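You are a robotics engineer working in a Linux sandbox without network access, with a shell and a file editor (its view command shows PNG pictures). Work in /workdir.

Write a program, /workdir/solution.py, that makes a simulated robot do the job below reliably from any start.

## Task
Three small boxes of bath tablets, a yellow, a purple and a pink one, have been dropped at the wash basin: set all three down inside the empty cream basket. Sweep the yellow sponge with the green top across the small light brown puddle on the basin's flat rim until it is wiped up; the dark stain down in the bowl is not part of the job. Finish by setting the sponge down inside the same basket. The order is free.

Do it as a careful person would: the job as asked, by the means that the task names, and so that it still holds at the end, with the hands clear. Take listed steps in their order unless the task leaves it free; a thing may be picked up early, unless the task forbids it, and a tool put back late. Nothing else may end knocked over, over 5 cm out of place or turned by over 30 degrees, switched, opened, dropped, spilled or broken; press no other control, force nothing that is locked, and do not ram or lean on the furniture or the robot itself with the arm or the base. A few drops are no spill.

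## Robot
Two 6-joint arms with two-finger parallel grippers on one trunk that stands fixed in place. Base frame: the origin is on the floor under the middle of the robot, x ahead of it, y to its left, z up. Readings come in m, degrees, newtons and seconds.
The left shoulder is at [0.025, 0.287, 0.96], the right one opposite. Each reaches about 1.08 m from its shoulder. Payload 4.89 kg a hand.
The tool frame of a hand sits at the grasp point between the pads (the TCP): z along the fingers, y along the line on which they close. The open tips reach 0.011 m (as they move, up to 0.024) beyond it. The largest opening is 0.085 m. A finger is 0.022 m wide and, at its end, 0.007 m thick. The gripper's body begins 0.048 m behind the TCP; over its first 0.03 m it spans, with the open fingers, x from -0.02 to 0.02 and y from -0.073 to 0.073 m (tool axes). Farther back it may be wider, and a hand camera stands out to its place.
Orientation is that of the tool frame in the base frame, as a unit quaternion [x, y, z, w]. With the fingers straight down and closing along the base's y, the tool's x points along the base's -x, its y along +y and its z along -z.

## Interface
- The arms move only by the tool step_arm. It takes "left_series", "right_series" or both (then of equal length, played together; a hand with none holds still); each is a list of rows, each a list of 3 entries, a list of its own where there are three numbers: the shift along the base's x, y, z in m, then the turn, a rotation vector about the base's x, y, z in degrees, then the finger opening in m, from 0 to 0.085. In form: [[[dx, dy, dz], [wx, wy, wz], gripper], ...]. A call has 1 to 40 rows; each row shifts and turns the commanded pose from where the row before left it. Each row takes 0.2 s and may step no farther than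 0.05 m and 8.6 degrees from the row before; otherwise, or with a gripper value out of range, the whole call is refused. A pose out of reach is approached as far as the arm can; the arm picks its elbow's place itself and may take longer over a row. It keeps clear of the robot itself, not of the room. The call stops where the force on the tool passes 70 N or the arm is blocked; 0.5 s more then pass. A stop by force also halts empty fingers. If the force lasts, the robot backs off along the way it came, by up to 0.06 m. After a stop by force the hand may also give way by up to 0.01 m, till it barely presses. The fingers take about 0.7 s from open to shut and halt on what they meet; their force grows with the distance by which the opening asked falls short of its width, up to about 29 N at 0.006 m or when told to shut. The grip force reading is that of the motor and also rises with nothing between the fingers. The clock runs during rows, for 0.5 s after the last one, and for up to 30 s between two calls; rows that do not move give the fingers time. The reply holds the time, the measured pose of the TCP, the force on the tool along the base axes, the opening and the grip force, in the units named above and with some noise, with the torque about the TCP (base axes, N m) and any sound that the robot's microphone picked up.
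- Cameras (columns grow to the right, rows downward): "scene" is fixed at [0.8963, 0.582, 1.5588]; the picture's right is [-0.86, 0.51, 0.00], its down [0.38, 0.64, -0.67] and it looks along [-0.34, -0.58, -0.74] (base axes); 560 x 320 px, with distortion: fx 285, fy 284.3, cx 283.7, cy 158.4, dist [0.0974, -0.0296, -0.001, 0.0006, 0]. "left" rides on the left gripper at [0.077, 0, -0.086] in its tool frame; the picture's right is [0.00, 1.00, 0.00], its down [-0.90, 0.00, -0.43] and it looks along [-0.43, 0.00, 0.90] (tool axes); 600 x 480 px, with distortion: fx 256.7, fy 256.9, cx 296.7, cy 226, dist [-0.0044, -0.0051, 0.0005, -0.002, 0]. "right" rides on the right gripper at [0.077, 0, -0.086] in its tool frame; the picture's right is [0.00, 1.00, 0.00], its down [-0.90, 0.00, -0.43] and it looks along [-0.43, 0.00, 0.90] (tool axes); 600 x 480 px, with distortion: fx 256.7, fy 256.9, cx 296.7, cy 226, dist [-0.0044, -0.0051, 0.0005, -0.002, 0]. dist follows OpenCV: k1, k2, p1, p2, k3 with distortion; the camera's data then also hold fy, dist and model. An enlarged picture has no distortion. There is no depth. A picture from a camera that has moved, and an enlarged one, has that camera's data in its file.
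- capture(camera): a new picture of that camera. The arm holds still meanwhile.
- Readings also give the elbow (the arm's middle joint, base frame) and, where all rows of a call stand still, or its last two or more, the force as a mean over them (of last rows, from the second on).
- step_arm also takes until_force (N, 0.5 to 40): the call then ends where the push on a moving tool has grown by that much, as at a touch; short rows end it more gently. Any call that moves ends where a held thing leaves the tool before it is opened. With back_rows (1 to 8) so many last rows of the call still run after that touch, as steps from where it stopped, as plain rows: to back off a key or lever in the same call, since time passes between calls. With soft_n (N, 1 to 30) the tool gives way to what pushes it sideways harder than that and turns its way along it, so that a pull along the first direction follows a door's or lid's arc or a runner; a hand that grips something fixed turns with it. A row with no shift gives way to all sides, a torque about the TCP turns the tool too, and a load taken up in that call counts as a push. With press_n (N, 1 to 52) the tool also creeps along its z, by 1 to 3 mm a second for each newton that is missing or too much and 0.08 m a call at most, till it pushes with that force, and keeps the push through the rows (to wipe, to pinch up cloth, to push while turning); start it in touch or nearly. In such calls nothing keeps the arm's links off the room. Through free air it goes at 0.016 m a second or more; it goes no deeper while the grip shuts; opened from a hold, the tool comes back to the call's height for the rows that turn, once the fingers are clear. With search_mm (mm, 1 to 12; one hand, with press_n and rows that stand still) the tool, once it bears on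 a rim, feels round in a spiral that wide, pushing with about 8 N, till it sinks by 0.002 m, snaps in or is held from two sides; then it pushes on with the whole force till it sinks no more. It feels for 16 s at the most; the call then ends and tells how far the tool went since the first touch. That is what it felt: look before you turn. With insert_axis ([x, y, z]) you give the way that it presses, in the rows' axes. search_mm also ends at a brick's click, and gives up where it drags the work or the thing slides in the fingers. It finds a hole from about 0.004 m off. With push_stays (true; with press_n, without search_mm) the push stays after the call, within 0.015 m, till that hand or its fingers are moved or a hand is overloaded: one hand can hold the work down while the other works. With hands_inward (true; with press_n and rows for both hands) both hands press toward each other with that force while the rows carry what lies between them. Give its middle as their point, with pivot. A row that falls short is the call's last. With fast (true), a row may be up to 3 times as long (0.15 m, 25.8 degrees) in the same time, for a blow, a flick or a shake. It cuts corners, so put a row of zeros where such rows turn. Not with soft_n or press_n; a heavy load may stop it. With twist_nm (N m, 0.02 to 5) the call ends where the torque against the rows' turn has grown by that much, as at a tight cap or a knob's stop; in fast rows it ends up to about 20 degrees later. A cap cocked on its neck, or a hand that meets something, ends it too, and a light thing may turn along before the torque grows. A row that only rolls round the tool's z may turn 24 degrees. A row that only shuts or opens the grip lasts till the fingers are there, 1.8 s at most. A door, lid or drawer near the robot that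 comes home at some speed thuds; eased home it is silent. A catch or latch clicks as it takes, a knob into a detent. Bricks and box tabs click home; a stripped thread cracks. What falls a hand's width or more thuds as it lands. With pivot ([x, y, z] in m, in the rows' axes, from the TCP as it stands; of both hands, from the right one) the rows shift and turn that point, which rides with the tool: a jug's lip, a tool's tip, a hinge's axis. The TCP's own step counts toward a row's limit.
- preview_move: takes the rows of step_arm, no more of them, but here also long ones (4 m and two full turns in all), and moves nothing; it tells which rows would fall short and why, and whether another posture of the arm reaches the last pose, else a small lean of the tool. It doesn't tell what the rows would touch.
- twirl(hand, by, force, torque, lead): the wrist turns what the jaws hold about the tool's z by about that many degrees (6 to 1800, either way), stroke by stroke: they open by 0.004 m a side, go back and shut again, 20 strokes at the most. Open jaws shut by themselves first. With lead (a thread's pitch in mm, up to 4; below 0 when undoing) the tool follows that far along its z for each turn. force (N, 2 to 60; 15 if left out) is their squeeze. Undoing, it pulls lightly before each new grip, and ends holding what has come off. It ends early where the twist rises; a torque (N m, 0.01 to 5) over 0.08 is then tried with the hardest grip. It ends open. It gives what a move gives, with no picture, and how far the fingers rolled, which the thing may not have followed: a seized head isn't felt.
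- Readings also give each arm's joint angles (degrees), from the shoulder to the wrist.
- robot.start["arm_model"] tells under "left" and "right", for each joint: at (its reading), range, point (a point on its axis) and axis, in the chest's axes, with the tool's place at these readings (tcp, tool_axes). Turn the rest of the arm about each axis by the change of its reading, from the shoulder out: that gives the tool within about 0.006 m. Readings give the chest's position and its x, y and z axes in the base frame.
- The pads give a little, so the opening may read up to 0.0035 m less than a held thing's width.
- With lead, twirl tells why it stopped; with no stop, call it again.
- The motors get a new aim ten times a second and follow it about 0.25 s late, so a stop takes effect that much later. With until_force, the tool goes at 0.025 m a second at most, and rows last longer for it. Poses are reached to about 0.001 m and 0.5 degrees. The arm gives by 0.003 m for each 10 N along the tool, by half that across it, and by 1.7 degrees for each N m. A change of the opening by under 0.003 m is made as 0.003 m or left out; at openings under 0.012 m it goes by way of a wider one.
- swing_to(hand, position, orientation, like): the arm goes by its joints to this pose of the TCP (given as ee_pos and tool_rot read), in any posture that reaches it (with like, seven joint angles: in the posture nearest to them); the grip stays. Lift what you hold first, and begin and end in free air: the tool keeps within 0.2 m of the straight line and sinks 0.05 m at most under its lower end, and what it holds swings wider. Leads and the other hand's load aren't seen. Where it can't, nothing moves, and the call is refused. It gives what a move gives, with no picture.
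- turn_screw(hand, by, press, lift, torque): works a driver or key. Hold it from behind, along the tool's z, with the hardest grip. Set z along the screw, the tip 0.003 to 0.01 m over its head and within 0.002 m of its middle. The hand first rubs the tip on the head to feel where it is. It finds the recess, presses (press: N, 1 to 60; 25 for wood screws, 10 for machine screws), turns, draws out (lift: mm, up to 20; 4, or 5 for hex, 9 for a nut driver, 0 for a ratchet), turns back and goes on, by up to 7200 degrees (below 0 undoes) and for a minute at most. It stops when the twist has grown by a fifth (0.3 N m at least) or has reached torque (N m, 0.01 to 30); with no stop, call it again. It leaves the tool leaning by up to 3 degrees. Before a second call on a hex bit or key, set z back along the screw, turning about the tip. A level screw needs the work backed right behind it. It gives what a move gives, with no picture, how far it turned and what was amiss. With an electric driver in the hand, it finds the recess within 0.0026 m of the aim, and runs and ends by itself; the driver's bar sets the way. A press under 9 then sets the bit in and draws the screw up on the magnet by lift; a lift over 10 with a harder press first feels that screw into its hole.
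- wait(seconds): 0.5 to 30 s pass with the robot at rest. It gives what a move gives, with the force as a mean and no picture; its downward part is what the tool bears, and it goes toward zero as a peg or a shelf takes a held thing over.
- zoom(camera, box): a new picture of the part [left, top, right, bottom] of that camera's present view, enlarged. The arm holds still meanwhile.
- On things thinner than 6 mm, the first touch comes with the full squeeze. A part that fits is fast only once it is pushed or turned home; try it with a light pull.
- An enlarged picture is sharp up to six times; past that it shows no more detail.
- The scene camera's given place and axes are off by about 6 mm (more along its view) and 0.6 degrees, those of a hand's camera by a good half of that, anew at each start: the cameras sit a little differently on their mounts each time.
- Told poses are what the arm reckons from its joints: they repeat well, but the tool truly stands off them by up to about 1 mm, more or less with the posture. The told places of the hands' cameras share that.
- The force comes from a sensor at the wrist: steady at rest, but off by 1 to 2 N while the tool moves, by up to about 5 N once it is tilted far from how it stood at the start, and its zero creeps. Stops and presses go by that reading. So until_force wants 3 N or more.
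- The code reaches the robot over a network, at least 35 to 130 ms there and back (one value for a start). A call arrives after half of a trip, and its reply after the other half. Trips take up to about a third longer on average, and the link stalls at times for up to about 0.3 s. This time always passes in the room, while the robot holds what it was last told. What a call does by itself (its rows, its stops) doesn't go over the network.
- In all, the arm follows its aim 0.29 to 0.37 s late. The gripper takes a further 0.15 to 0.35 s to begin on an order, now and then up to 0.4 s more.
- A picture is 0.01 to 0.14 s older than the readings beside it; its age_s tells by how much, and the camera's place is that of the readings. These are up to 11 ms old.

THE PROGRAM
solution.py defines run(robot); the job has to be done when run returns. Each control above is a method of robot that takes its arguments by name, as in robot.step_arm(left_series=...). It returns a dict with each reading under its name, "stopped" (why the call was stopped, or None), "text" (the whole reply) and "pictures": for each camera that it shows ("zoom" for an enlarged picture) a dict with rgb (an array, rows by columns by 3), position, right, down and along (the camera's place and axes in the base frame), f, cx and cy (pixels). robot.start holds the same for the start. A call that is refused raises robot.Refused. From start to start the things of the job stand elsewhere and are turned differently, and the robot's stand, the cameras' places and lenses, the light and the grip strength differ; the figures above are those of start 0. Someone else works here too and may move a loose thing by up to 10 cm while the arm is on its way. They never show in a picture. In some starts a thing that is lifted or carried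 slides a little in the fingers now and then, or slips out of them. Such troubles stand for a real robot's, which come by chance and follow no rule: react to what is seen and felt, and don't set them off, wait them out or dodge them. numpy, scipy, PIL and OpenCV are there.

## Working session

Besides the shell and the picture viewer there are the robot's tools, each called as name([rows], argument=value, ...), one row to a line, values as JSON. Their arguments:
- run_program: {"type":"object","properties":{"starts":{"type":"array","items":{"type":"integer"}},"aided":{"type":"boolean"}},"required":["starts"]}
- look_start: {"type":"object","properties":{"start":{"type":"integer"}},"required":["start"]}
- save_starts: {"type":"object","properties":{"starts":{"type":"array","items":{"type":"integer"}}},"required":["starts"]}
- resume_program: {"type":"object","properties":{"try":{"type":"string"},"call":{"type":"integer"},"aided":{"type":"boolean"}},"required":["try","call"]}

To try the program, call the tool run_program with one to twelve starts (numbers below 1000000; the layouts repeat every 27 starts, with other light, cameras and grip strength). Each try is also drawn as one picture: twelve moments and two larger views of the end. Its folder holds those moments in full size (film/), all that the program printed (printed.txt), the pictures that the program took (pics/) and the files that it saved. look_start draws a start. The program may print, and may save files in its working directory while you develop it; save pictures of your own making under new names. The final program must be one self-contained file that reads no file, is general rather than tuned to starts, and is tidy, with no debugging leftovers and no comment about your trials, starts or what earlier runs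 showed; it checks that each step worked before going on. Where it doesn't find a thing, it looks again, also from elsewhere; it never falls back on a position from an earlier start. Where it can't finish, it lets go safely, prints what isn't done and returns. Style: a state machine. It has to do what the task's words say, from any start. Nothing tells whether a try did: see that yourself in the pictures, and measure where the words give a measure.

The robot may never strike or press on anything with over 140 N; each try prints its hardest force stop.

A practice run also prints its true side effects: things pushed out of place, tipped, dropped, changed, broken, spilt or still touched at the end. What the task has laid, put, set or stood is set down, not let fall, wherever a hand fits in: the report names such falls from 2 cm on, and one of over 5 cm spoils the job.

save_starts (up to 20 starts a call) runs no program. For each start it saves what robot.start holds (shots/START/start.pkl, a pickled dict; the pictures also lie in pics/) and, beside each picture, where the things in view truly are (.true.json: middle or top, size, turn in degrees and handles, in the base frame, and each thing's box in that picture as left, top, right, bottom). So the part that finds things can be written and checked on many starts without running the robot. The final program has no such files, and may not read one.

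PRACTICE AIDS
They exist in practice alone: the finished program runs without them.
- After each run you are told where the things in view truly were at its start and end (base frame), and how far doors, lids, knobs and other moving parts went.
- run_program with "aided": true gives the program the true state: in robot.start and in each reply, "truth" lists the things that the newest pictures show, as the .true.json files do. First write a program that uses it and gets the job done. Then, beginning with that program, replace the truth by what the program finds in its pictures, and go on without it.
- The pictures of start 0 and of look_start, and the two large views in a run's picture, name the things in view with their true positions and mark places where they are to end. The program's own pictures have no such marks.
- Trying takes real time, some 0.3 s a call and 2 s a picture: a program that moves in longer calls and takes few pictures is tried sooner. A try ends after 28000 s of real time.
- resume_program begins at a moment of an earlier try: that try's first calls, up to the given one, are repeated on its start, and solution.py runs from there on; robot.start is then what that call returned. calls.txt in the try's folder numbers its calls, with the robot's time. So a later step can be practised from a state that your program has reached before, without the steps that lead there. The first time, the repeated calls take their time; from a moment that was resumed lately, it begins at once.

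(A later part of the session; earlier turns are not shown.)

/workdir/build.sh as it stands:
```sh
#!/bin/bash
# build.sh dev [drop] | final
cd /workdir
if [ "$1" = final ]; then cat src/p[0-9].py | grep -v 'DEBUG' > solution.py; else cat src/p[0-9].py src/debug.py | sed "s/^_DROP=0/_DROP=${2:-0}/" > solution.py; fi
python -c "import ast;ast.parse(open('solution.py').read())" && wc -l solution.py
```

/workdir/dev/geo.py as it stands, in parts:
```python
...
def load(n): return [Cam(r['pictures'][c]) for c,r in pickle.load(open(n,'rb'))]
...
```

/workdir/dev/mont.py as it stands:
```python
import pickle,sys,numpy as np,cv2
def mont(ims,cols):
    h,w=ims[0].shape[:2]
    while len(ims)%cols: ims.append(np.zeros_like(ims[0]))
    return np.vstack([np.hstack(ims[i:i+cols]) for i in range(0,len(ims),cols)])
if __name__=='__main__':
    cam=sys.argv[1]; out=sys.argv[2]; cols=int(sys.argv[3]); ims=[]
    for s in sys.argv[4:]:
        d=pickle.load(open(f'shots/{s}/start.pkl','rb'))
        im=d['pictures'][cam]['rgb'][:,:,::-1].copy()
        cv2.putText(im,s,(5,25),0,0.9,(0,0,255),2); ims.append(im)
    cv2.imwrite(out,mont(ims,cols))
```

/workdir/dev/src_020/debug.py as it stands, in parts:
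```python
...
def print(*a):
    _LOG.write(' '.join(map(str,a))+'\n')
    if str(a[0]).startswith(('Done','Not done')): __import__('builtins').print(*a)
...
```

run_program(starts=[1000,1001,1002,1003,1004,1005,1006,1007,1008])

```text
start 1000: the program ran to its end; ended at 308 s after 122 calls; force stops 0; side effects: none; picture: runs/020_start1000/film.png
truly, at the start (base frame, m): yuzu bath tablet box middle [0.815, -0.014, 0.673], turned -125.0 degrees; soap basket top [0.775, 0.305, 0.793], turned -84.0 degrees; lavender bath tablet box middle [0.692, -0.091, 0.673], turned -131.0 degrees; blossom bath tablet box middle [0.796, -0.113, 0.673], turned -114.0 degrees; sponge middle [0.75, -0.42, 0.806]; hand towel middle [0.623, -0.52, 1.028], its own corners [[0.677, -0.491, 0.791], [0.555, -0.516, 0.771], [0.555, -0.525, 0.836], [0.686, -0.533, 0.842]], 5% lying open; soap basket middle [0.771, 0.305, 0.833], turned -84.0 degrees; washer power button middle [0.424, 0.542, 0.98], slid to -0.0 (shut 0.0, open 0.003)
truly, at the end (base frame, m): yuzu bath tablet box middle [0.826, 0.352, 0.824]; soap basket top [0.775, 0.305, 0.793], turned -84.0 degrees; lavender bath tablet box middle [0.831, 0.316, 0.824]; blossom bath tablet box middle [0.834, 0.281, 0.824]; sponge middle [0.724, 0.3, 0.81], turned 96.0 degrees; hand towel middle [0.623, -0.52, 1.028], its own corners [[0.677, -0.491, 0.791], [0.555, -0.516, 0.771], [0.555, -0.525, 0.836], [0.686, -0.533, 0.842]], 5% lying open; soap basket middle [0.771, 0.305, 0.833], turned -84.0 degrees; washer power button middle [0.424, 0.542, 0.98], slid to -0.0 (shut 0.0, open 0.003); toothbrush middle [0.851, -0.425, 0.885], turned 10.0 degrees; rinsing cup middle [0.795, -0.505, 0.833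], turned -90.0 degrees; tissue box middle [0.601, 0.632, 1.038], turned -76.0 degrees; mirror heater switch middle [1.003, 0.178, 1.179], turned to -10.0 degrees (shut -10.0, open 10.0); washer start button middle [0.424, 0.602, 0.98], slid to -0.0 (shut 0.0, open 0.003); mirror light switch middle [1.003, 0.178, 1.214], turned to -10.0 degrees (shut -10.0, open 10.0); white toothbrush stand middle [0.85, -0.422, 0.812], turned -80.0 degrees; toothbrush middle [0.911, -0.355, 0.875], turned -90.0 degrees
truly, parts that move: washer power button slides from 0 (shut) to 3 (open) mm: -0 at the start, -0 to -0 on the way, -0 at the end; mirror heater switch turns from -10 (shut) to 10 (open) degrees: -10 at the start, -10 to -10 on the way, -10 at the end; mirror light switch turns from -10 (shut) to 10 (open) degrees: -10 at the start, -10 to -10 on the way, -10 at the end; drain knob slides from 0 (shut) to 24 (open) mm: -0 at the start, -0 to -0 on the way, -0 at the end; pop-up plug slides from 0 (shut) to 12 (open) mm: 12 at the start, 12 to 12 on the way, 12 at the end; basin tap turns from 0 (shut) to 28 (open) degrees: -0 at the start, -0 to -0 on the way, -0 at the end; left vanity door turns from 0 (shut) to 100 (open) degrees: 0 at the start, 0 to 0 on the way, 0 at the end; small vanity drawer slides from 0 (shut) to 336 (open) mm: 0 at the start, 0 to 0 on the way, 0 at the end
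Done: the rim is dry and all lies in the basket.

start 1001: the program ran to its end; ended at 316 s after 124 calls; force stops 0; side effects: none; picture: runs/020_start1001/film.png
truly, at the start (base frame, m): yuzu bath tablet box middle [0.821, 0.043, 0.673], turned -149.0 degrees; soap basket top [0.775, 0.355, 0.793], turned -84.0 degrees; lavender bath tablet box middle [0.691, -0.035, 0.673], turned -164.0 degrees; blossom bath tablet box middle [0.85, -0.118, 0.673], turned 179.0 degrees; sponge middle [0.75, -0.37, 0.806]; hand towel middle [0.623, -0.471, 1.028], its own corners [[0.677, -0.441, 0.791], [0.555, -0.466, 0.771], [0.555, -0.475, 0.836], [0.686, -0.483, 0.842]], 5% lying open; soap basket middle [0.771, 0.354, 0.833], turned -84.0 degrees; toothbrush middle [0.851, -0.376, 0.885], turned 10.0 degrees
truly, at the end (base frame, m): yuzu bath tablet box middle [0.83, 0.367, 0.824]; soap basket top [0.775, 0.355, 0.793], turned -84.0 degrees; lavender bath tablet box middle [0.826, 0.402, 0.824]; blossom bath tablet box middle [0.833, 0.332, 0.824]; sponge middle [0.725, 0.348, 0.81], turned 97.0 degrees; hand towel middle [0.623, -0.471, 1.028], its own corners [[0.677, -0.441, 0.791], [0.555, -0.466, 0.771], [0.555, -0.475, 0.836], [0.686, -0.483, 0.842]], 5% lying open; soap basket middle [0.771, 0.354, 0.833], turned -84.0 degrees; washer power button middle [0.424, 0.592, 0.98], slid to -0.0 (shut 0.0, open 0.003); toothbrush middle [0.851, -0.376, 0.885], turned 10.0 degrees; rinsing cup middle [0.795, -0.455, 0.833], turned -90.0 degrees; tissue box middle [0.601, 0.682, 1.038], turned -76.0 degrees; washer start button middle [0.424, 0.652, 0.98], slid to -0.0 (shut 0.0, open 0.003); white toothbrush stand middle [0.85,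 -0.372, 0.812], turned -80.0 degrees; toothbrush middle [0.911, -0.305, 0.875], turned -90.0 degrees; flat tray middle [0.602, 0.687, 1.043], turned -76.0 degrees; toothbrush middle [0.913, -0.335, 0.875], turned -30.0 degrees
truly, parts that move: baby oil flip cap turns from 0 (shut) to 150 (open) degrees: -0 at the start, -0 to -0 on the way, -0 at the end; drain knob slides from 0 (shut) to 24 (open) mm: -0 at the start, -0 to -0 on the way, -0 at the end; pop-up plug slides from 0 (shut) to 12 (open) mm: 12 at the start, 12 to 12 on the way, 12 at the end; basin tap turns from 0 (shut) to 28 (open) degrees: -0 at the start, -0 to -0 on the way, -0 at the end; right vanity door turns from 0 (shut) to 86 (open) degrees: 0 at the start, 0 to 0 on the way, 0 at the end; washer power button slides from 0 (shut) to 3 (open) mm: -0 at the start, -0 to -0 on the way, -0 at the end; washer start button slides from 0 (shut) to 3 (open) mm: -0 at the start, -0 to -0 on the way, -0 at the end
Done: the rim is dry and all lies in the basket.

start 1002: the program ran to its end; ended at 313 s after 122 calls; force stops 0; side effects: none; picture: runs/020_start1002/film.png
truly, at the start (base frame, m): yuzu bath tablet box middle [0.78, 0.024, 0.673], turned 19.0 degrees; soap basket top [0.775, 0.305, 0.793], turned -84.0 degrees; lavender bath tablet box middle [0.729, -0.119, 0.673], turned 117.0 degrees; blossom bath tablet box middle [0.807, -0.176, 0.673], turned -35.0 degrees; sponge middle [0.75, -0.42, 0.806]; hand towel middle [0.623, -0.52, 1.028], its own corners [[0.677, -0.491, 0.791], [0.555, -0.516, 0.771], [0.555, -0.525, 0.836], [0.686, -0.533, 0.842]], 5% lying open; soap basket middle [0.771, 0.305, 0.833], turned -84.0 degrees; washer power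 button middle [0.424, 0.542, 0.98], slid to -0.0 (shut 0.0, open 0.003)
truly, at the end (base frame, m): yuzu bath tablet box middle [0.829, 0.315, 0.824]; soap basket top [0.775, 0.305, 0.793], turned -84.0 degrees; lavender bath tablet box middle [0.824, 0.356, 0.824]; blossom bath tablet box middle [0.832, 0.28, 0.824]; sponge middle [0.724, 0.298, 0.81], turned 97.0 degrees; hand towel middle [0.623, -0.52, 1.028], its own corners [[0.677, -0.491, 0.791], [0.555, -0.516, 0.771], [0.555, -0.525, 0.836], [0.686, -0.533, 0.842]], 5% lying open; soap basket middle [0.771, 0.305, 0.833], turned -84.0 degrees; washer power button middle [0.424, 0.542, 0.98], slid to -0.0 (shut 0.0, open 0.003); toothbrush middle [0.851, -0.425, 0.885], turned 10.0 degrees; rinsing cup middle [0.795, -0.505, 0.833], turned -90.0 degrees; tissue box middle [0.601, 0.632, 1.038], turned -76.0 degrees; washer start button middle [0.424, 0.602, 0.98], slid to -0.0 (shut 0.0, open 0.003); white toothbrush stand middle [0.85, -0.422, 0.812], turned -80.0 degrees; toothbrush middle [0.911, -0.355, 0.875], turned -90.0 degrees; flat tray middle [0.601, 0.637, 1.043], turned -76.0 degrees; toothbrush middle [0.913, -0.385, 0.875], turned -30.0 degrees
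truly, parts that move: washer power button slides from 0 (shut) to 3 (open) mm: -0 at the start, -0 to -0 on the way, -0 at the end; baby oil flip cap turns from 0 (shut) to 150 (open) degrees: -0 at the start, -0 to -0 on the way, -0 at the end; skin milk flip cap turns from 0 (shut) to 150 (open) degrees: -0 at the start, -0 to -0 on the way, -0 at the end; pop-up plug slides from 0 (shut) to 12 (open) mm: 12 at the start, 12 to 12 on the way, 12 at the end; basin tap turns from 0 (shut) to 28 (open) degrees: -0 at the start, -0 to -0 on the way, -0 at the end; left vanity door turns from 0 (shut) to 100 (open) degrees: 0 at the start, 0 to 0 on the way, 0 at the end; right vanity door turns from 0 (shut) to 86 (open) degrees: 0 at the start, 0 to 0 on the way, 0 at the end; small vanity drawer slides from 0 (shut) to 336 (open) mm: 0 at the start, 0 to 0 on the way, 0 at the end
Done: the rim is dry and all lies in the basket.

start 1003: the program ran to its end; ended at 436 s after 178 calls; force stops 0; side effects: none; picture: runs/020_start1003/film.png
truly, at the start (base frame, m): yuzu bath tablet box middle [0.832, -0.095, 0.673], turned -123.0 degrees; soap basket top [0.775, 0.255, 0.793], turned -84.0 degrees; lavender bath tablet box middle [0.729, -0.112, 0.673], turned 153.0 degrees; blossom bath tablet box middle [0.796, -0.238, 0.673], turned -28.0 degrees; sponge middle [0.75, -0.47, 0.806]; hand towel middle [0.623, -0.57, 1.028], its own corners [[0.677, -0.541, 0.791], [0.555, -0.566, 0.771], [0.555, -0.575, 0.836], [0.686, -0.583, 0.842]], 5% lying open; soap basket middle [0.771, 0.255, 0.833], turned -84.0 degrees; toothbrush middle [0.851, -0.475, 0.885], turned 10.0 degrees; rinsing cup middle [0.795, -0.555, 0.833], turned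 -90.0 degrees
truly, at the end (base frame, m): yuzu bath tablet box middle [0.829, 0.265, 0.824]; soap basket top [0.775, 0.255, 0.793], turned -84.0 degrees; lavender bath tablet box middle [0.825, 0.3, 0.824]; blossom bath tablet box middle [0.832, 0.232, 0.824]; sponge middle [0.723, 0.251, 0.81]; hand towel middle [0.623, -0.57, 1.028], its own corners [[0.677, -0.541, 0.791], [0.555, -0.566, 0.771], [0.555, -0.575, 0.836], [0.686, -0.583, 0.842]], 5% lying open; soap basket middle [0.771, 0.255, 0.833], turned -84.0 degrees; toothbrush middle [0.851, -0.475, 0.885], turned 10.0 degrees; rinsing cup middle [0.795, -0.555, 0.833], turned -90.0 degrees; mirror heater switch middle [1.003, 0.128, 1.179], turned to -10.0 degrees (shut -10.0, open 10.0); flat tray middle [0.601, 0.587, 1.043], turned -76.0 degrees; mirror light switch middle [1.003, 0.128, 1.214], turned to -10.0 degrees (shut -10.0, open 10.0); white toothbrush stand middle [0.85, -0.472, 0.812], turned -80.0 degrees; toothbrush middle [0.911, -0.405, 0.875], turned -90.0 degrees
truly, parts that move: mirror heater switch turns from -10 (shut) to 10 (open) degrees: -10 at the start, -10 to -10 on the way, -10 at the end; mirror light switch turns from -10 (shut) to 10 (open) degrees: -10 at the start, -10 to -10 on the way, -10 at the end; face lotion flip cap turns from 0 (shut) to 150 (open) degrees: -0 at the start, -0 to -0 on the way, -0 at the end; drain knob slides from 0 (shut) to 24 (open) mm: -0 at the start, -0 to -0 on the way, -0 at the end; pop-up plug slides from 0 (shut) to 12 (open) mm: 12 at the start, 12 to 12 on the way, 12 at the end; left vanity door turns from 0 (shut) to 100 (open) degrees: 0 at the start, 0 to 0 on the way, 0 at the end; right vanity door turns from 0 (shut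) to 86 (open) degrees: 0 at the start, 0 to 0 on the way, 0 at the end; basin tap turns from 0 (shut) to 28 (open) degrees: -0 at the start, -0 to -0 on the way, -0 at the end
grasp, purple box: the left arm was stopped: stopped in row 5 (left hand): the held thing left the tool; the commanded pose is now the measured one
grasp, purple box: it is not in the hand
grasp, yellow box: the left arm was stopped: stopped in row 6 (left hand): the held thing left the tool; the commanded pose is now the measured one
grasp, yellow box: the left arm was stopped: stopped in row 6 (left hand): the held thing left the tool; the commanded pose is now the measured one
grasp, yellow box: the left arm was stopped: stopped in row 6 (left hand): the held thing left the tool; the commanded pose is now the measured one
Done: the rim is dry and all lies in the basket.

start 1004: the program ran to its end; ended at 291 s after 112 calls; force stops 0; side effects: none; picture: runs/020_start1004/film.png
truly, at the start (base frame, m): yuzu bath tablet box middle [0.792, -0.104, 0.673], turned 158.0 degrees; soap basket top [0.775, 0.255, 0.793], turned -84.0 degrees; lavender bath tablet box middle [0.679, -0.133, 0.673], turned 176.0 degrees; blossom bath tablet box middle [0.799, -0.17, 0.673], turned 161.0 degrees; sponge middle [0.75, -0.47, 0.806]; hand towel middle [0.623, -0.571, 1.028], its own corners [[0.677, -0.541, 0.791], [0.555, -0.566, 0.771], [0.555, -0.575, 0.836], [0.686, -0.583, 0.842]], 5% lying open; toothbrush middle [0.851, -0.476, 0.885], turned 10.0 degrees; soap basket middle [0.771, 0.254, 0.833], turned -84.0 degrees; rinsing cup middle [0.795, -0.555, 0.833], turned -90.0 degrees; toothbrush middle [0.911, -0.405, 0.875], turned -90.0 degrees; washer power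 button middle [0.424, 0.492, 0.98], slid to -0.0 (shut 0.0, open 0.003); toothbrush middle [0.913, -0.435, 0.875], turned -30.0 degrees; white toothbrush stand middle [0.85, -0.472, 0.812], turned -80.0 degrees; toothpaste tube middle [0.875, -0.518, 0.867], turned -100.0 degrees
truly, at the end (base frame, m): yuzu bath tablet box middle [0.826, 0.304, 0.824]; soap basket top [0.775, 0.255, 0.793], turned -84.0 degrees; lavender bath tablet box middle [0.831, 0.265, 0.824]; blossom bath tablet box middle [0.834, 0.234, 0.824]; sponge middle [0.725, 0.249, 0.81]; hand towel middle [0.623, -0.571, 1.028], its own corners [[0.677, -0.541, 0.791], [0.555, -0.566, 0.771], [0.555, -0.575, 0.836], [0.686, -0.583, 0.842]], 5% lying open; soap basket middle [0.771, 0.254, 0.833], turned -84.0 degrees; washer power button middle [0.424, 0.492, 0.98], slid to -0.0 (shut 0.0, open 0.003); toothbrush middle [0.851, -0.476, 0.885], turned 10.0 degrees; rinsing cup middle [0.795, -0.555, 0.833], turned -90.0 degrees; tissue box middle [0.601, 0.582, 1.038], turned -76.0 degrees; washer start button middle [0.424, 0.552, 0.98], slid to -0.0 (shut 0.0, open 0.003); flat tray middle [0.602, 0.587, 1.043], turned -76.0 degrees; white toothbrush stand middle [0.85, -0.472, 0.812], turned -80.0 degrees; toothbrush middle [0.911, -0.405, 0.875], turned -90.0 degrees
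truly, parts that move: washer power button slides from 0 (shut) to 3 (open) mm: -0 at the start, -0 to -0 on the way, -0 at the end; mirror heater switch turns from -10 (shut) to 10 (open) degrees: -10 at the start, -10 to -10 on the way, -10 at the end; mirror light switch turns from -10 (shut) to 10 (open) degrees: -10 at the start, -10 to -10 on the way, -10 at the end; pop-up plug slides from 0 (shut) to 12 (open) mm: 12 at the start, 12 to 12 on the way, 12 at the end; left vanity door turns from 0 (shut) to 100 (open) degrees: 0 at the start, 0 to 0 on the way, 0 at the end; basin tap turns from 0 (shut) to 28 (open) degrees: -0 at the start, -0 to -0 on the way, -0 at the end; right vanity door turns from 0 (shut) to 86 (open) degrees: 0 at the start, 0 to 0 on the way, 0 at the end; washer start button slides from 0 (shut) to 3 (open) mm: -0 at the start, -0 to -0 on the way, -0 at the end
Done: the rim is dry and all lies in the basket.

start 1005: the program ran to its end; ended at 347 s after 141 calls; force stops 0; side effects: none; picture: runs/020_start1005/film.png
truly, at the start (base frame, m): yuzu bath tablet box middle [0.833, 0.063, 0.673], turned -138.0 degrees; soap basket top [0.775, 0.305, 0.793], turned -84.0 degrees; lavender bath tablet box middle [0.706, -0.062, 0.673], turned -2.0 degrees; blossom bath tablet box middle [0.778, -0.178, 0.673], turned 128.0 degrees; sponge middle [0.75, -0.42, 0.806]; hand towel middle [0.623, -0.521, 1.028], its own corners [[0.677, -0.491, 0.791], [0.555, -0.516, 0.771], [0.555, -0.525, 0.836], [0.686, -0.533, 0.842]], 5% lying open; soap basket middle [0.771, 0.304, 0.833], turned -84.0 degrees; toothbrush middle [0.851, -0.426, 0.885], turned 10.0 degrees; rinsing cup middle [0.795, -0.505,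 0.833], turned -90.0 degrees; white toothbrush stand middle [0.85, -0.422, 0.812], turned -80.0 degrees; toothbrush middle [0.911, -0.355, 0.875], turned -90.0 degrees; toothbrush middle [0.913, -0.385, 0.875], turned -30.0 degrees; toothpaste tube middle [0.875, -0.468, 0.867], turned -100.0 degrees; soap bar middle [0.968, 0.2, 0.802], turned -70.0 degrees; lip balm stick middle [0.99, 0.25, 0.824], turned -90.0 degrees; clear toothbrush stand middle [0.915, -0.368, 0.82], turned -90.0 degrees
truly, at the end (base frame, m): yuzu bath tablet box middle [0.829, 0.32, 0.824]; soap basket top [0.775, 0.305, 0.793], turned -84.0 degrees; lavender bath tablet box middle [0.825, 0.351, 0.824]; blossom bath tablet box middle [0.833, 0.282, 0.824]; sponge middle [0.724, 0.299, 0.81], turned 96.0 degrees; hand towel middle [0.623, -0.521, 1.028], its own corners [[0.677, -0.491, 0.791], [0.555, -0.516, 0.771], [0.555, -0.525, 0.836], [0.686, -0.533, 0.842]], 5% lying open; soap basket middle [0.771, 0.304, 0.833], turned -84.0 degrees; washer power button middle [0.424, 0.542, 0.98], slid to -0.0 (shut 0.0, open 0.003); toothbrush middle [0.851, -0.426, 0.885], turned 10.0 degrees; rinsing cup middle [0.795, -0.505, 0.833], turned -90.0 degrees; tissue box middle [0.601, 0.632, 1.038], turned -76.0 degrees; white toothbrush stand middle [0.85, -0.422, 0.812], turned -80.0 degrees; flat tray middle [0.602, 0.637, 1.043], turned -76.0 degrees; toothbrush middle [0.911, -0.355, 0.875], turned -90.0 degrees
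truly, parts that move: washer power button slides from 0 (shut) to 3 (open) mm: -0 at the start, -0 to -0 on the way, -0 at the end; drain knob slides from 0 (shut) to 24 (open) mm: -0 at the start, -0 to -0 on the way, -0 at the end; pop-up plug slides from 0 (shut) to 12 (open) mm: 12 at the start, 12 to 12 on the way, 12 at the end; basin tap turns from 0 (shut) to 28 (open) degrees: -0 at the start, -0 to -0 on the way, -0 at the end; right vanity door turns from 0 (shut) to 86 (open) degrees: 0 at the start, 0 to 0 on the way, 0 at the end
Done: the rim is dry and all lies in the basket.

start 1006: the program ran to its end; ended at 350 s after 131 calls; force stops 0; side effects: none; picture: runs/020_start1006/film.png
truly, at the start (base frame, m): yuzu bath tablet box middle [0.807, -0.026, 0.673], turned 159.0 degrees; soap basket top [0.775, 0.305, 0.793], turned -84.0 degrees; lavender bath tablet box middle [0.72, -0.061, 0.673], turned -101.0 degrees; blossom bath tablet box middle [0.864, -0.19, 0.673], turned 106.0 degrees; sponge middle [0.75, -0.42, 0.806]; hand towel middle [0.623, -0.521, 1.028], its own corners [[0.677, -0.491, 0.791], [0.555, -0.516, 0.771], [0.555, -0.525, 0.836], [0.686, -0.533, 0.842]], 5% lying open; soap basket middle [0.771, 0.304, 0.833], turned -84.0 degrees
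truly, at the end (base frame, m): yuzu bath tablet box middle [0.825, 0.352, 0.824]; soap basket top [0.775, 0.305, 0.793], turned -84.0 degrees; lavender bath tablet box middle [0.83, 0.315, 0.824]; blossom bath tablet box middle [0.833, 0.281, 0.824]; sponge middle [0.723, 0.299, 0.81], turned 96.0 degrees; hand towel middle [0.623, -0.521, 1.028], its own corners [[0.677, -0.491, 0.791], [0.555, -0.516, 0.771], [0.555, -0.525, 0.836], [0.686, -0.533, 0.842]], 5% lying open; soap basket middle [0.771, 0.304, 0.833], turned -84.0 degrees; washer power button middle [0.424, 0.542, 0.98], slid to -0.0 (shut 0.0, open 0.003); toothbrush middle [0.851, -0.426, 0.885], turned 10.0 degrees; rinsing cup middle [0.795, -0.505, 0.833], turned -90.0 degrees; washer start button middle [0.424, 0.602, 0.98], slid to -0.0 (shut 0.0, open 0.003); white toothbrush stand middle [0.85, -0.422, 0.812], turned -80.0 degrees; toothbrush middle [0.911, -0.355, 0.875], turned -90.0 degrees
truly, parts that move: washer power button slides from 0 (shut) to 3 (open) mm: -0 at the start, -0 to -0 on the way, -0 at the end; drain knob slides from 0 (shut) to 24 (open) mm: -0 at the start, -0 to -0 on the way, -0 at the end; pop-up plug slides from 0 (shut) to 12 (open) mm: 12 at the start, 12 to 12 on the way, 12 at the end; basin tap turns from 0 (shut) to 28 (open) degrees: -0 at the start, -0 to -0 on the way, -0 at the end; left vanity door turns from 0 (shut) to 100 (open) degrees: 0 at the start, 0 to 0 on the way, 0 at the end; washer start button slides from 0 (shut) to 3 (open) mm: -0 at the start, -0 to -0 on the way, -0 at the end; small vanity drawer slides from 0 (shut) to 336 (open) mm: 0 at the start, 0 to 0 on the way, 0 at the end
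Done: the rim is dry and all lies in the basket.

start 1007: the program ran to its end; ended at 310 s after 113 calls; force stops 0; side effects: none; picture: runs/020_start1007/film.png
truly, at the start (base frame, m): yuzu bath tablet box middle [0.793, -0.114, 0.673], turned -47.0 degrees; soap basket top [0.775, 0.255, 0.793], turned -84.0 degrees; lavender bath tablet box middle [0.685, -0.129, 0.673], turned -91.0 degrees; blossom bath tablet box middle [0.781, -0.234, 0.673], turned -135.0 degrees; sponge middle [0.75, -0.47, 0.806]; hand towel middle [0.623, -0.57, 1.028], its own corners [[0.677, -0.541, 0.791], [0.555, -0.566, 0.771], [0.555, -0.575, 0.836], [0.686, -0.583, 0.842]], 5% lying open; washer power button middle [0.424, 0.492, 0.98], slid to -0.0 (shut 0.0, open 0.003)
truly, at the end (base frame, m): yuzu bath tablet box middle [0.823, 0.302, 0.824]; soap basket top [0.775, 0.255, 0.793], turned -84.0 degrees; lavender bath tablet box middle [0.828, 0.267, 0.824]; blossom bath tablet box middle [0.832, 0.229, 0.824]; sponge middle [0.722, 0.249, 0.81], turned 96.0 degrees; hand towel middle [0.623, -0.57, 1.028], its own corners [[0.677, -0.541, 0.791], [0.555, -0.566, 0.771], [0.555, -0.575, 0.836], [0.686, -0.583, 0.842]], 5% lying open; soap basket middle [0.771, 0.255, 0.833], turned -84.0 degrees; washer power button middle [0.424, 0.492, 0.98], slid to -0.0 (shut 0.0, open 0.003); toothbrush middle [0.851, -0.475, 0.885], turned 10.0 degrees; rinsing cup middle [0.795, -0.555, 0.833], turned -90.0 degrees; tissue box middle [0.601, 0.582, 1.038], turned -76.0 degrees; mirror heater switch middle [1.003, 0.128, 1.179], turned to -10.0 degrees (shut -10.0, open 10.0); washer start button middle [0.424, 0.552, 0.98], slid to -0.0 (shut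 0.0, open 0.003); flat tray middle [0.601, 0.587, 1.043], turned -76.0 degrees; mirror light switch middle [1.003, 0.128, 1.214], turned to -10.0 degrees (shut -10.0, open 10.0); white toothbrush stand middle [0.85, -0.472, 0.812], turned -80.0 degrees
truly, parts that move: washer power button slides from 0 (shut) to 3 (open) mm: -0 at the start, -0 to -0 on the way, -0 at the end; mirror heater switch turns from -10 (shut) to 10 (open) degrees: -10 at the start, -10 to -10 on the way, -10 at the end; mirror light switch turns from -10 (shut) to 10 (open) degrees: -10 at the start, -10 to -10 on the way, -10 at the end; drain knob slides from 0 (shut) to 24 (open) mm: -0 at the start, -0 to -0 on the way, -0 at the end; pop-up plug slides from 0 (shut) to 12 (open) mm: 12 at the start, 12 to 12 on the way, 12 at the end; left vanity door turns from 0 (shut) to 100 (open) degrees: 0 at the start, 0 to 0 on the way, 0 at the end; right vanity door turns from 0 (shut) to 86 (open) degrees: 0 at the start, 0 to 0 on the way, 0 at the end; skin milk flip cap turns from 0 (shut) to 150 (open) degrees: -0 at the start, -0 to -0 on the way, -0 at the end
Done: the rim is dry and all lies in the basket.

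start 1008: the program ran to its end; ended at 487 s after 207 calls; force stops 0; side effects: none; picture: runs/020_start1008/film.png
truly, at the start (base frame, m): yuzu bath tablet box middle [0.796, 0.008, 0.673], turned -97.0 degrees; soap basket top [0.775, 0.255, 0.793], turned -84.0 degrees; lavender bath tablet box middle [0.689, -0.13, 0.673], turned 170.0 degrees; blossom bath tablet box middle [0.789, -0.173, 0.673], turned -40.0 degrees; sponge middle [0.75, -0.47, 0.806]; hand towel middle [0.623, -0.571, 1.028], its own corners [[0.677, -0.541, 0.791], [0.555, -0.566, 0.771], [0.555, -0.575, 0.836], [0.686, -0.583, 0.842]], 5% lying open; toothbrush middle [0.851, -0.476, 0.885], turned 10.0 degrees; washer power button middle [0.424, 0.492, 0.98], slid to -0.0 (shut 0.0, open 0.003); rinsing cup middle [0.795, -0.555, 0.833], turned -90.0 degrees; toothbrush middle [0.911, -0.405, 0.875], turned -90.0 degrees
truly, at the end (base frame, m): yuzu bath tablet box middle [0.683, -0.024, 0.673]; soap basket top [0.775, 0.255, 0.793], turned -84.0 degrees; lavender bath tablet box middle [0.825, 0.301, 0.824]; blossom bath tablet box middle [0.828, 0.267, 0.824]; sponge middle [0.723, 0.242, 0.81], turned 97.0 degrees; hand towel middle [0.623, -0.571, 1.028], its own corners [[0.677, -0.541, 0.791], [0.555, -0.566, 0.771], [0.555, -0.575, 0.836], [0.686, -0.583, 0.842]], 5% lying open; soap basket middle [0.771, 0.254, 0.833], turned -84.0 degrees; washer power button middle [0.424, 0.492, 0.98], slid to -0.0 (shut 0.0, open 0.003); toothbrush middle [0.851, -0.476, 0.885], turned 10.0 degrees; rinsing cup middle [0.795, -0.555, 0.833], turned -90.0 degrees; tissue box middle [0.601, 0.582, 1.038], turned -76.0 degrees; mirror heater switch middle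 [1.003, 0.128, 1.179], turned to -10.0 degrees (shut -10.0, open 10.0); flat tray middle [0.602, 0.587, 1.043], turned -76.0 degrees; mirror light switch middle [1.003, 0.128, 1.214], turned to -10.0 degrees (shut -10.0, open 10.0); white toothbrush stand middle [0.85, -0.472, 0.812], turned -80.0 degrees; toothbrush middle [0.911, -0.405, 0.875], turned -90.0 degrees
truly, parts that move: washer power button slides from 0 (shut) to 3 (open) mm: -0 at the start, -0 to -0 on the way, -0 at the end; mirror heater switch turns from -10 (shut) to 10 (open) degrees: -10 at the start, -10 to -10 on the way, -10 at the end; mirror light switch turns from -10 (shut) to 10 (open) degrees: -10 at the start, -10 to -10 on the way, -10 at the end; drain knob slides from 0 (shut) to 24 (open) mm: -0 at the start, -0 to -0 on the way, -0 at the end; pop-up plug slides from 0 (shut) to 12 (open) mm: 12 at the start, 12 to 12 on the way, 12 at the end; right vanity door turns from 0 (shut) to 86 (open) degrees: 0 at the start, 0 to 0 on the way, 0 at the end; basin tap turns from 0 (shut) to 28 (open) degrees: -0 at the start, -0 to -0 on the way, -0 at the end
set_down, yellow box: something is in its way
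set_down, yellow box: something is in its way
set_down, yellow box: something is in its way
set_down, yellow box: something is in its way
set_down, yellow box: something is in its way
set_down, yellow box: something is in its way
set_down, yellow box: something is in its way
set_down, yellow box: something is in its way
set_down, yellow box: something is in its way
Not done: the yellow box is not set down in the basket.
```

```bash
cd /workdir && ls runs/020_start1008/pics | grep png | tr '\n' ' '; echo; wc -l runs/020_start1008/calls.txt; cut -c1-150 runs/020_start1008/calls.txt | sed -n '1,75p'
```

```text
000_left.png 000_right.png 000_scene.png 004_left.png 006_left.png 009_left.png 011_left.png 014_left.png 018_left.png 022_left.png 030_left.png 036_left.png 038_left.png 041_left.png 045_left.png 050_left.png 055_left.png 057_left.png 061_left.png 066_left.png 068_left.png 071_left.png 074_left.png 077_left.png 079_left.png 083_left.png 085_left.png 088_left.png 091_left.png 094_left.png 096_left.png 100_left.png 102_left.png 104_left.png 108_left.png 110_left.png 112_left.png 116_left.png 118_left.png 120_left.png 124_left.png 126_left.png 132_left.png 135_left.png 138_left.png 141_left.png 148_left.png 150_left.png 152_left.png 155_left.png 158_left.png 164_left.png 167_left.png 169_left.png 171_left.png 174_left.png 178_left.png 185_left.png 189_right.png 191_right.png 194_right.png 197_right.png 205_right.png 210_right.png 216_right.png 221_right.png 225_left.png 228_left.png 231_left.png 235_left.png 242_left.png 245_left.png 
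207 runs/020_start1008/calls.txt
1 2.5 s step_arm
2 7.1 s step_arm
3 7.2 s capture
4 11.6 s step_arm
5 11.7 s capture
6 17.8 s step_arm
7 17.9 s capture
8 19.7 s step_arm
9 19.7 s capture
10 24.3 s step_arm
11 24.4 s capture
12 27.3 s step_arm
13 29.9 s step_arm
14 29.9 s capture
15 34.3 s step_arm
16 40.1 s step_arm
17 40.1 s capture
18 41.6 s step_arm
19 45.4 s step_arm
20 47.8 s step_arm
21 50.2 s step_arm
22 52.8 s step_arm
23 52.8 s capture
24 62.5 s step_arm
25 66.6 s step_arm
26 70.0 s step_arm
27 70.1 s capture
28 72.5 s step_arm
29 72.5 s capture
30 77.3 s step_arm
31 77.4 s capture
32 80.0 s step_arm
33 82.6 s step_arm
34 82.7 s capture
35 87.6 s step_arm
36 94.2 s step_arm
37 94.2 s capture
38 96.0 s step_arm
39 99.7 s step_arm
40 101.3 s step_arm
41 101.4 s capture
42 104.0 s step_arm
43 104.0 s capture
44 109.3 s step_arm
45 112.8 s step_arm
46 112.9 s capture
47 114.7 s step_arm
48 118.4 s step_arm
49 120.0 s step_arm
50 120.1 s capture
51 122.6 s step_arm
52 122.7 s capture
53 125.9 s step_arm
54 126.0 s capture
55 127.6 s step_arm
56 131.6 s step_arm
57 131.6 s capture
58 134.2 s step_arm
59 134.2 s capture
60 139.7 s step_arm
61 139.8 s capture
62 141.4 s step_arm
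63 145.7 s step_arm
64 145.7 s capture
65 148.3 s step_arm
66 148.3 s capture
67 151.5 s step_arm
68 151.5 s capture
69 153.2 s step_arm
70 157.1 s step_arm
71 157.2 s capture
72 159.8 s step_arm
73 159.8 s capture
74 163.0 s step_arm
75 163.1 s capture
```

View /workdir/runs/020_start1008/film.png

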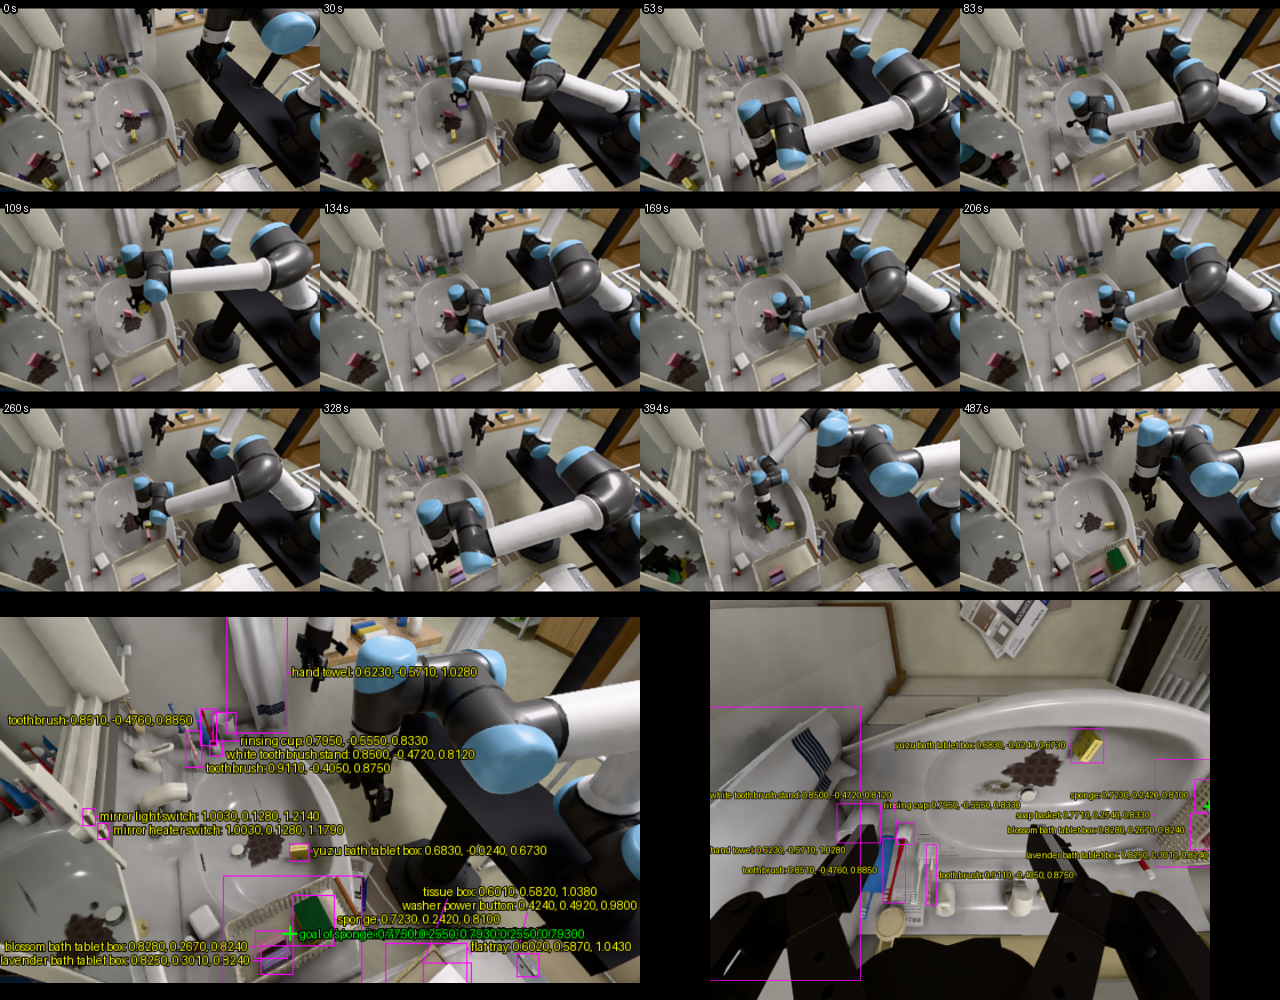

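```bash
cd /workdir && ./build.sh dev 0
```

```text
1565 solution.py
```

run_program(starts=[1008], aided=true)

```text
start 1008: the program ran to its end; ended at 327 s after 128 calls; force stops 0; side effects: none; picture: runs/021_start1008/film.png
truly, at the start (base frame, m): yuzu bath tablet box middle [0.796, 0.008, 0.673], turned -97.0 degrees; soap basket top [0.775, 0.255, 0.793], turned -84.0 degrees; lavender bath tablet box middle [0.689, -0.13, 0.673], turned 170.0 degrees; blossom bath tablet box middle [0.789, -0.173, 0.673], turned -40.0 degrees; sponge middle [0.75, -0.47, 0.806]; hand towel middle [0.623, -0.571, 1.028], its own corners [[0.677, -0.541, 0.791], [0.555, -0.566, 0.771], [0.555, -0.575, 0.836], [0.686, -0.583, 0.842]], 5% lying open; toothbrush middle [0.851, -0.476, 0.885], turned 10.0 degrees; washer power button middle [0.424, 0.492, 0.98], slid to -0.0 (shut 0.0, open 0.003); rinsing cup middle [0.795, -0.555, 0.833], turned -90.0 degrees; toothbrush middle [0.911, -0.405, 0.875], turned -90.0 degrees
truly, at the end (base frame, m): yuzu bath tablet box middle [0.83, 0.261, 0.824]; soap basket top [0.775, 0.255, 0.793], turned -84.0 degrees; lavender bath tablet box middle [0.824, 0.301, 0.824]; blossom bath tablet box middle [0.833, 0.234, 0.824]; sponge middle [0.722, 0.248, 0.81], turned 97.0 degrees; hand towel middle [0.623, -0.571, 1.028], its own corners [[0.677, -0.541, 0.791], [0.555, -0.566, 0.771], [0.555, -0.575, 0.836], [0.686, -0.583, 0.842]], 5% lying open; soap basket middle [0.771, 0.255, 0.833], turned -84.0 degrees; washer power button middle [0.424, 0.492, 0.98], slid to -0.0 (shut 0.0, open 0.003); toothbrush middle [0.851, -0.476, 0.885], turned 10.0 degrees; rinsing cup middle [0.795, -0.555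, 0.833], turned -90.0 degrees; tissue box middle [0.601, 0.582, 1.038], turned -76.0 degrees; mirror heater switch middle [1.003, 0.128, 1.179], turned to -10.0 degrees (shut -10.0, open 10.0); flat tray middle [0.602, 0.587, 1.043], turned -76.0 degrees; mirror light switch middle [1.003, 0.128, 1.214], turned to -10.0 degrees (shut -10.0, open 10.0); white toothbrush stand middle [0.85, -0.472, 0.812], turned -80.0 degrees; toothbrush middle [0.911, -0.405, 0.875], turned -90.0 degrees
truly, parts that move: washer power button slides from 0 (shut) to 3 (open) mm: -0 at the start, -0 to -0 on the way, -0 at the end; mirror heater switch turns from -10 (shut) to 10 (open) degrees: -10 at the start, -10 to -10 on the way, -10 at the end; mirror light switch turns from -10 (shut) to 10 (open) degrees: -10 at the start, -10 to -10 on the way, -10 at the end; drain knob slides from 0 (shut) to 24 (open) mm: -0 at the start, -0 to -0 on the way, -0 at the end; pop-up plug slides from 0 (shut) to 12 (open) mm: 12 at the start, 12 to 12 on the way, 12 at the end; right vanity door turns from 0 (shut) to 86 (open) degrees: 0 at the start, 0 to 0 on the way, 0 at the end; basin tap turns from 0 (shut) to 28 (open) degrees: -0 at the start, -0 to -0 on the way, -0 at the end
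Done: the rim is dry and all lies in the basket.
```

```bash
cd /workdir && cp dev/final_v1.py solution.py; sed -n '14,62p' runs/021_start1008/log.txt | cut -c1-170
```

```text
   #5 basket 0.97/0.97 [0.775 0.258 7.271] err [-0.  3.] 1.3
[40s cpu 4] SET_DOWN purple box [0.823 0.299 0.823] uv [0.054 0.037] lean 30 w 0.0559
   .. touch at [0.8248, 0.2947, 0.846] g 5.1 dz 1
   #6 thing purple box 0.97 [0.824 0.301 0.823] thin-elev 0 err [ 0  0 -1]
[51s cpu 5] CHOOSE purple box 
[51s cpu 5] PLAN yellow box 
[51s cpu 5] APPROACH yellow box left room 10 lean 16 w 0.06 tipped 0 camup False
   #7 thing yellow box 0.68 [0.801 0.006 0.673] thin-elev 33 err [ 5 -2  0] true tilt 0 dyaw 3
[68s cpu 6] PLAN yellow box 
[68s cpu 6] APPROACH yellow box left room 10 lean 30 w 0.06 tipped 0 camup False
   #8 thing yellow box 0.84 [0.801 0.006 0.673] thin-elev 33 err [ 5 -2  0] true tilt 0 dyaw 3
[70s cpu 6] GRASP yellow box 
   #9 thing yellow box 0.94 [0.797 0.008 0.673] thin-elev 0 err [1 0 0] true tilt 0 dyaw 3
   #10 held yellow box 0.93 [0.803 0.006 0.764] thin-elev 16 err [ 9 -2  8] g 3.9 w 0.0551 adj [ 2.  0. -7.] 17
[80s cpu 7] CARRY yellow box 
   #11 held yellow box 0.98 [0.827 0.262 0.909] thin-elev 1 err [-1  9 10] g 2.6 w 0.0547 adj [-1. -0. -2.] 1
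   #11 basket 0.94/0.91 [0.773 0.254 6.187] err [-2. -1.] 0.2
[94s cpu 8] SET_DOWN yellow box [0.827 0.264 0.823] uv [0.054 0.002] lean 12 w 0.0547
   .. touch at [0.8275, 0.2687, 0.8453] g 4.1 dz 9
   #12 held yellow box 0.75 [0.828 0.263 0.833] thin-elev 2 err [-2  7  9] g 4.1 w 0.0551 adj [-1.  0. -1.] 1
   #13 thing yellow box 0.91 [0.829 0.262 0.823] thin-elev 0 err [ 0  1 -1]
[105s cpu 8] CHOOSE yellow box 
[105s cpu 8] PLAN pink box 
[105s cpu 9] APPROACH pink box left room 8 lean 16 w 0.022 tipped 0 camup False
   #14 thing pink box 0.95 [ 0.787 -0.173  0.673] thin-elev 0 err [-2  0  0] true tilt 0 dyaw 0
[114s cpu 9] PLAN pink box 
[114s cpu 10] APPROACH pink box left room 8 lean 16 w 0.022 tipped 0 camup False
   #15 thing pink box 0.96 [ 0.786 -0.172  0.673] thin-elev 0 err [-3  1  0] true tilt 0 dyaw 1
[116s cpu 10] GRASP pink box 
   #16 thing pink box 0.94 [ 0.787 -0.173  0.673] thin-elev 0 err [-2  0  0] true tilt 0 dyaw 1
   #17 held pink box 0.96 [ 0.788 -0.173  0.756] thin-elev 0 err [-1  0 -1] g 6.7 w 0.0156 adj [-1. -0.  2.] 0
[126s cpu 11] CARRY pink box 
   #18 held pink box 0.95 [0.711 0.034 0.759] thin-elev 0 err [ 0 -2 -1] g 6.1 w 0.0156 adj [ 1. -1. -0.] 0
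[134s cpu 11] SET_DOWN pink box [0.71  0.036 0.673] uv [-0.09 -0.21] lean 16 w 0.0156
   .. touch at [0.7072, 0.0324, 0.6991] g 6.0 dz -2
   #19 thing pink box 0.94 [0.71  0.035 0.673] thin-elev 0 err [-1 -2  0]
[146s cpu 12] CHOOSE pink box 
[146s cpu 12] PLAN pink box 
[146s cpu 12] APPROACH pink box left room 8 lean 16 w 0.06 tipped 0 camup True
   #20 thing pink box 0.96 [0.71  0.037 0.673] thin-elev 0 err [-1  0  0]
[152s cpu 12] GRASP pink box 
   #21 thing pink box 0.97 [0.71  0.037 0.673] thin-elev 0 err [-1  0  0]
   #22 held pink box 0.97 [0.708 0.036 0.758] thin-elev 1 err [-2  0  3] g 4.4 w 0.0555 adj [ 2. -0.  1.] 1
[162s cpu 13] CARRY pink box 
   #23 held pink box 0.97 [0.831 0.232 0.908] thin-elev 0 err [0 0 3] g 4.3 w 0.0555 adj [-1. -0. -0.] 1
   #23 basket 0.91/0.91 [0.772 0.255 6.758] err [-3. -0.] 0.8
[171s cpu 14] SET_DOWN pink box [0.831 0.232 0.823] uv [ 0.054 -0.03 ] lean 18 w 0.0555
   .. touch at [0.8326, 0.228, 0.8493] g 4.8 dz 3
   #24 thing pink box 0.96 [0.833 0.234 0.823] thin-elev 0 err [ 0  0 -1]
```

```bash
cd /workdir && python dev/show.py 21:1008:7 10 11
```

```text
(no output)
```

View /workdir/dev/m1.png

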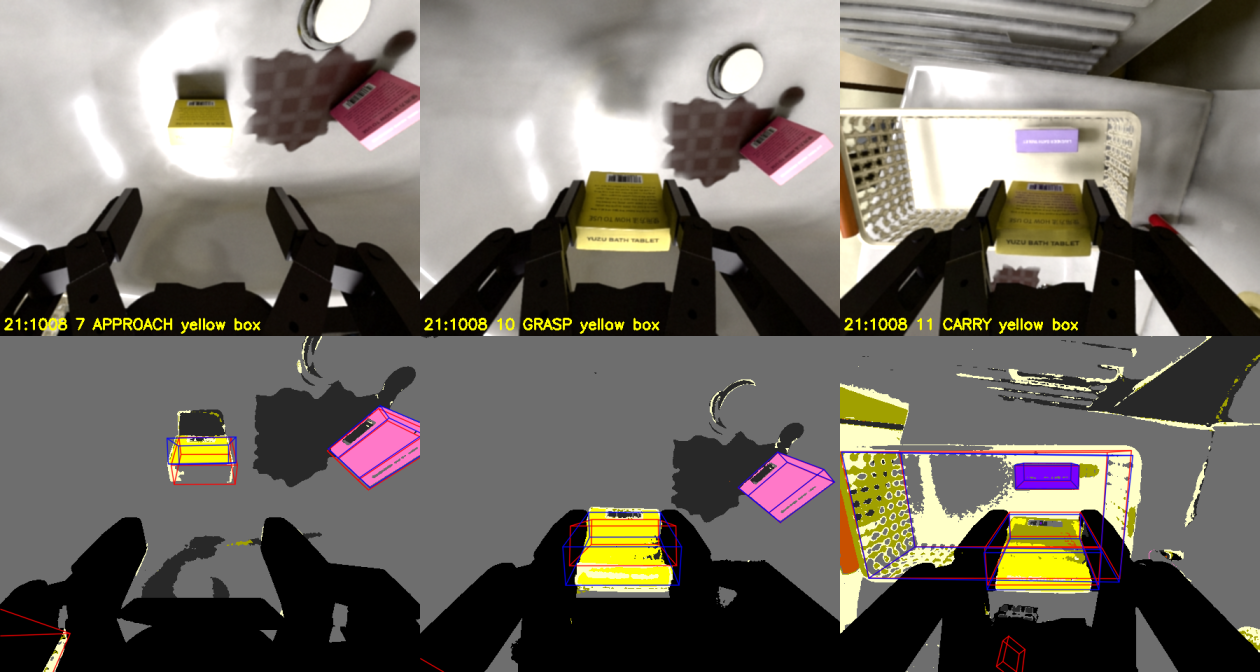

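```bash
cd /workdir && python - <<'EOF'
import cv2,json,numpy as np,sys
sys.path.insert(0,'dev')
from mont import mont
A=[]
for k in('030','036','038','041','045','050','061','071'):
    im=cv2.imread(f'runs/020_start1008/pics/{k}_left.png'); d=json.load(open(f'runs/020_start1008/pics/{k}_left.json'))
    r,dn,al=(np.array(d[x]) for x in('right','down','along'))
    X=-0.902*dn-0.43*al; Z=-0.43*dn+0.902*al; tcp=np.array(d['position'])-0.077*X+0.086*Z
    print(k,tcp.round(3),'lean',np.degrees(np.arccos(-Z[2]/np.linalg.norm(Z))).round())
    cv2.putText(im,k,(5,470),0,1,(0,255,255),2); A.append(im)
cv2.imwrite('dev/m1.png',cv2.resize(mont(A,4),None,fx=0.5,fy=0.5,interpolation=cv2.INTER_AREA))
im=cv2.imread('runs/020_start1008/pics/030_left.png'); print(im[190:200:3,270:300:10,::-1].reshape(-1,3))
EOF
```

```text
030 [0.823 0.294 0.93 ] lean 29.0
036 [0.794 0.002 0.781] lean 16.0
038 [0.809 0.005 0.778] lean 3.0
041 [0.81  0.004 0.693] lean 4.0
045 [0.809 0.004 0.777] lean 4.0
050 [0.828 0.264 0.92 ] lean 15.0
061 [0.709 0.036 0.77 ] lean 11.0
071 [0.71  0.035 0.769] lean 9.0
[[125 109 150]
 [118 100 140]
 [121 103 143]
 [ 86  77  74]
 [111 102 100]
 [ 79  71  72]
 [140 135 117]
 [108 102  87]
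 [ 58  54  42]
 [148 140 123]
 [142 136 119]
 [143 137 120]]
```

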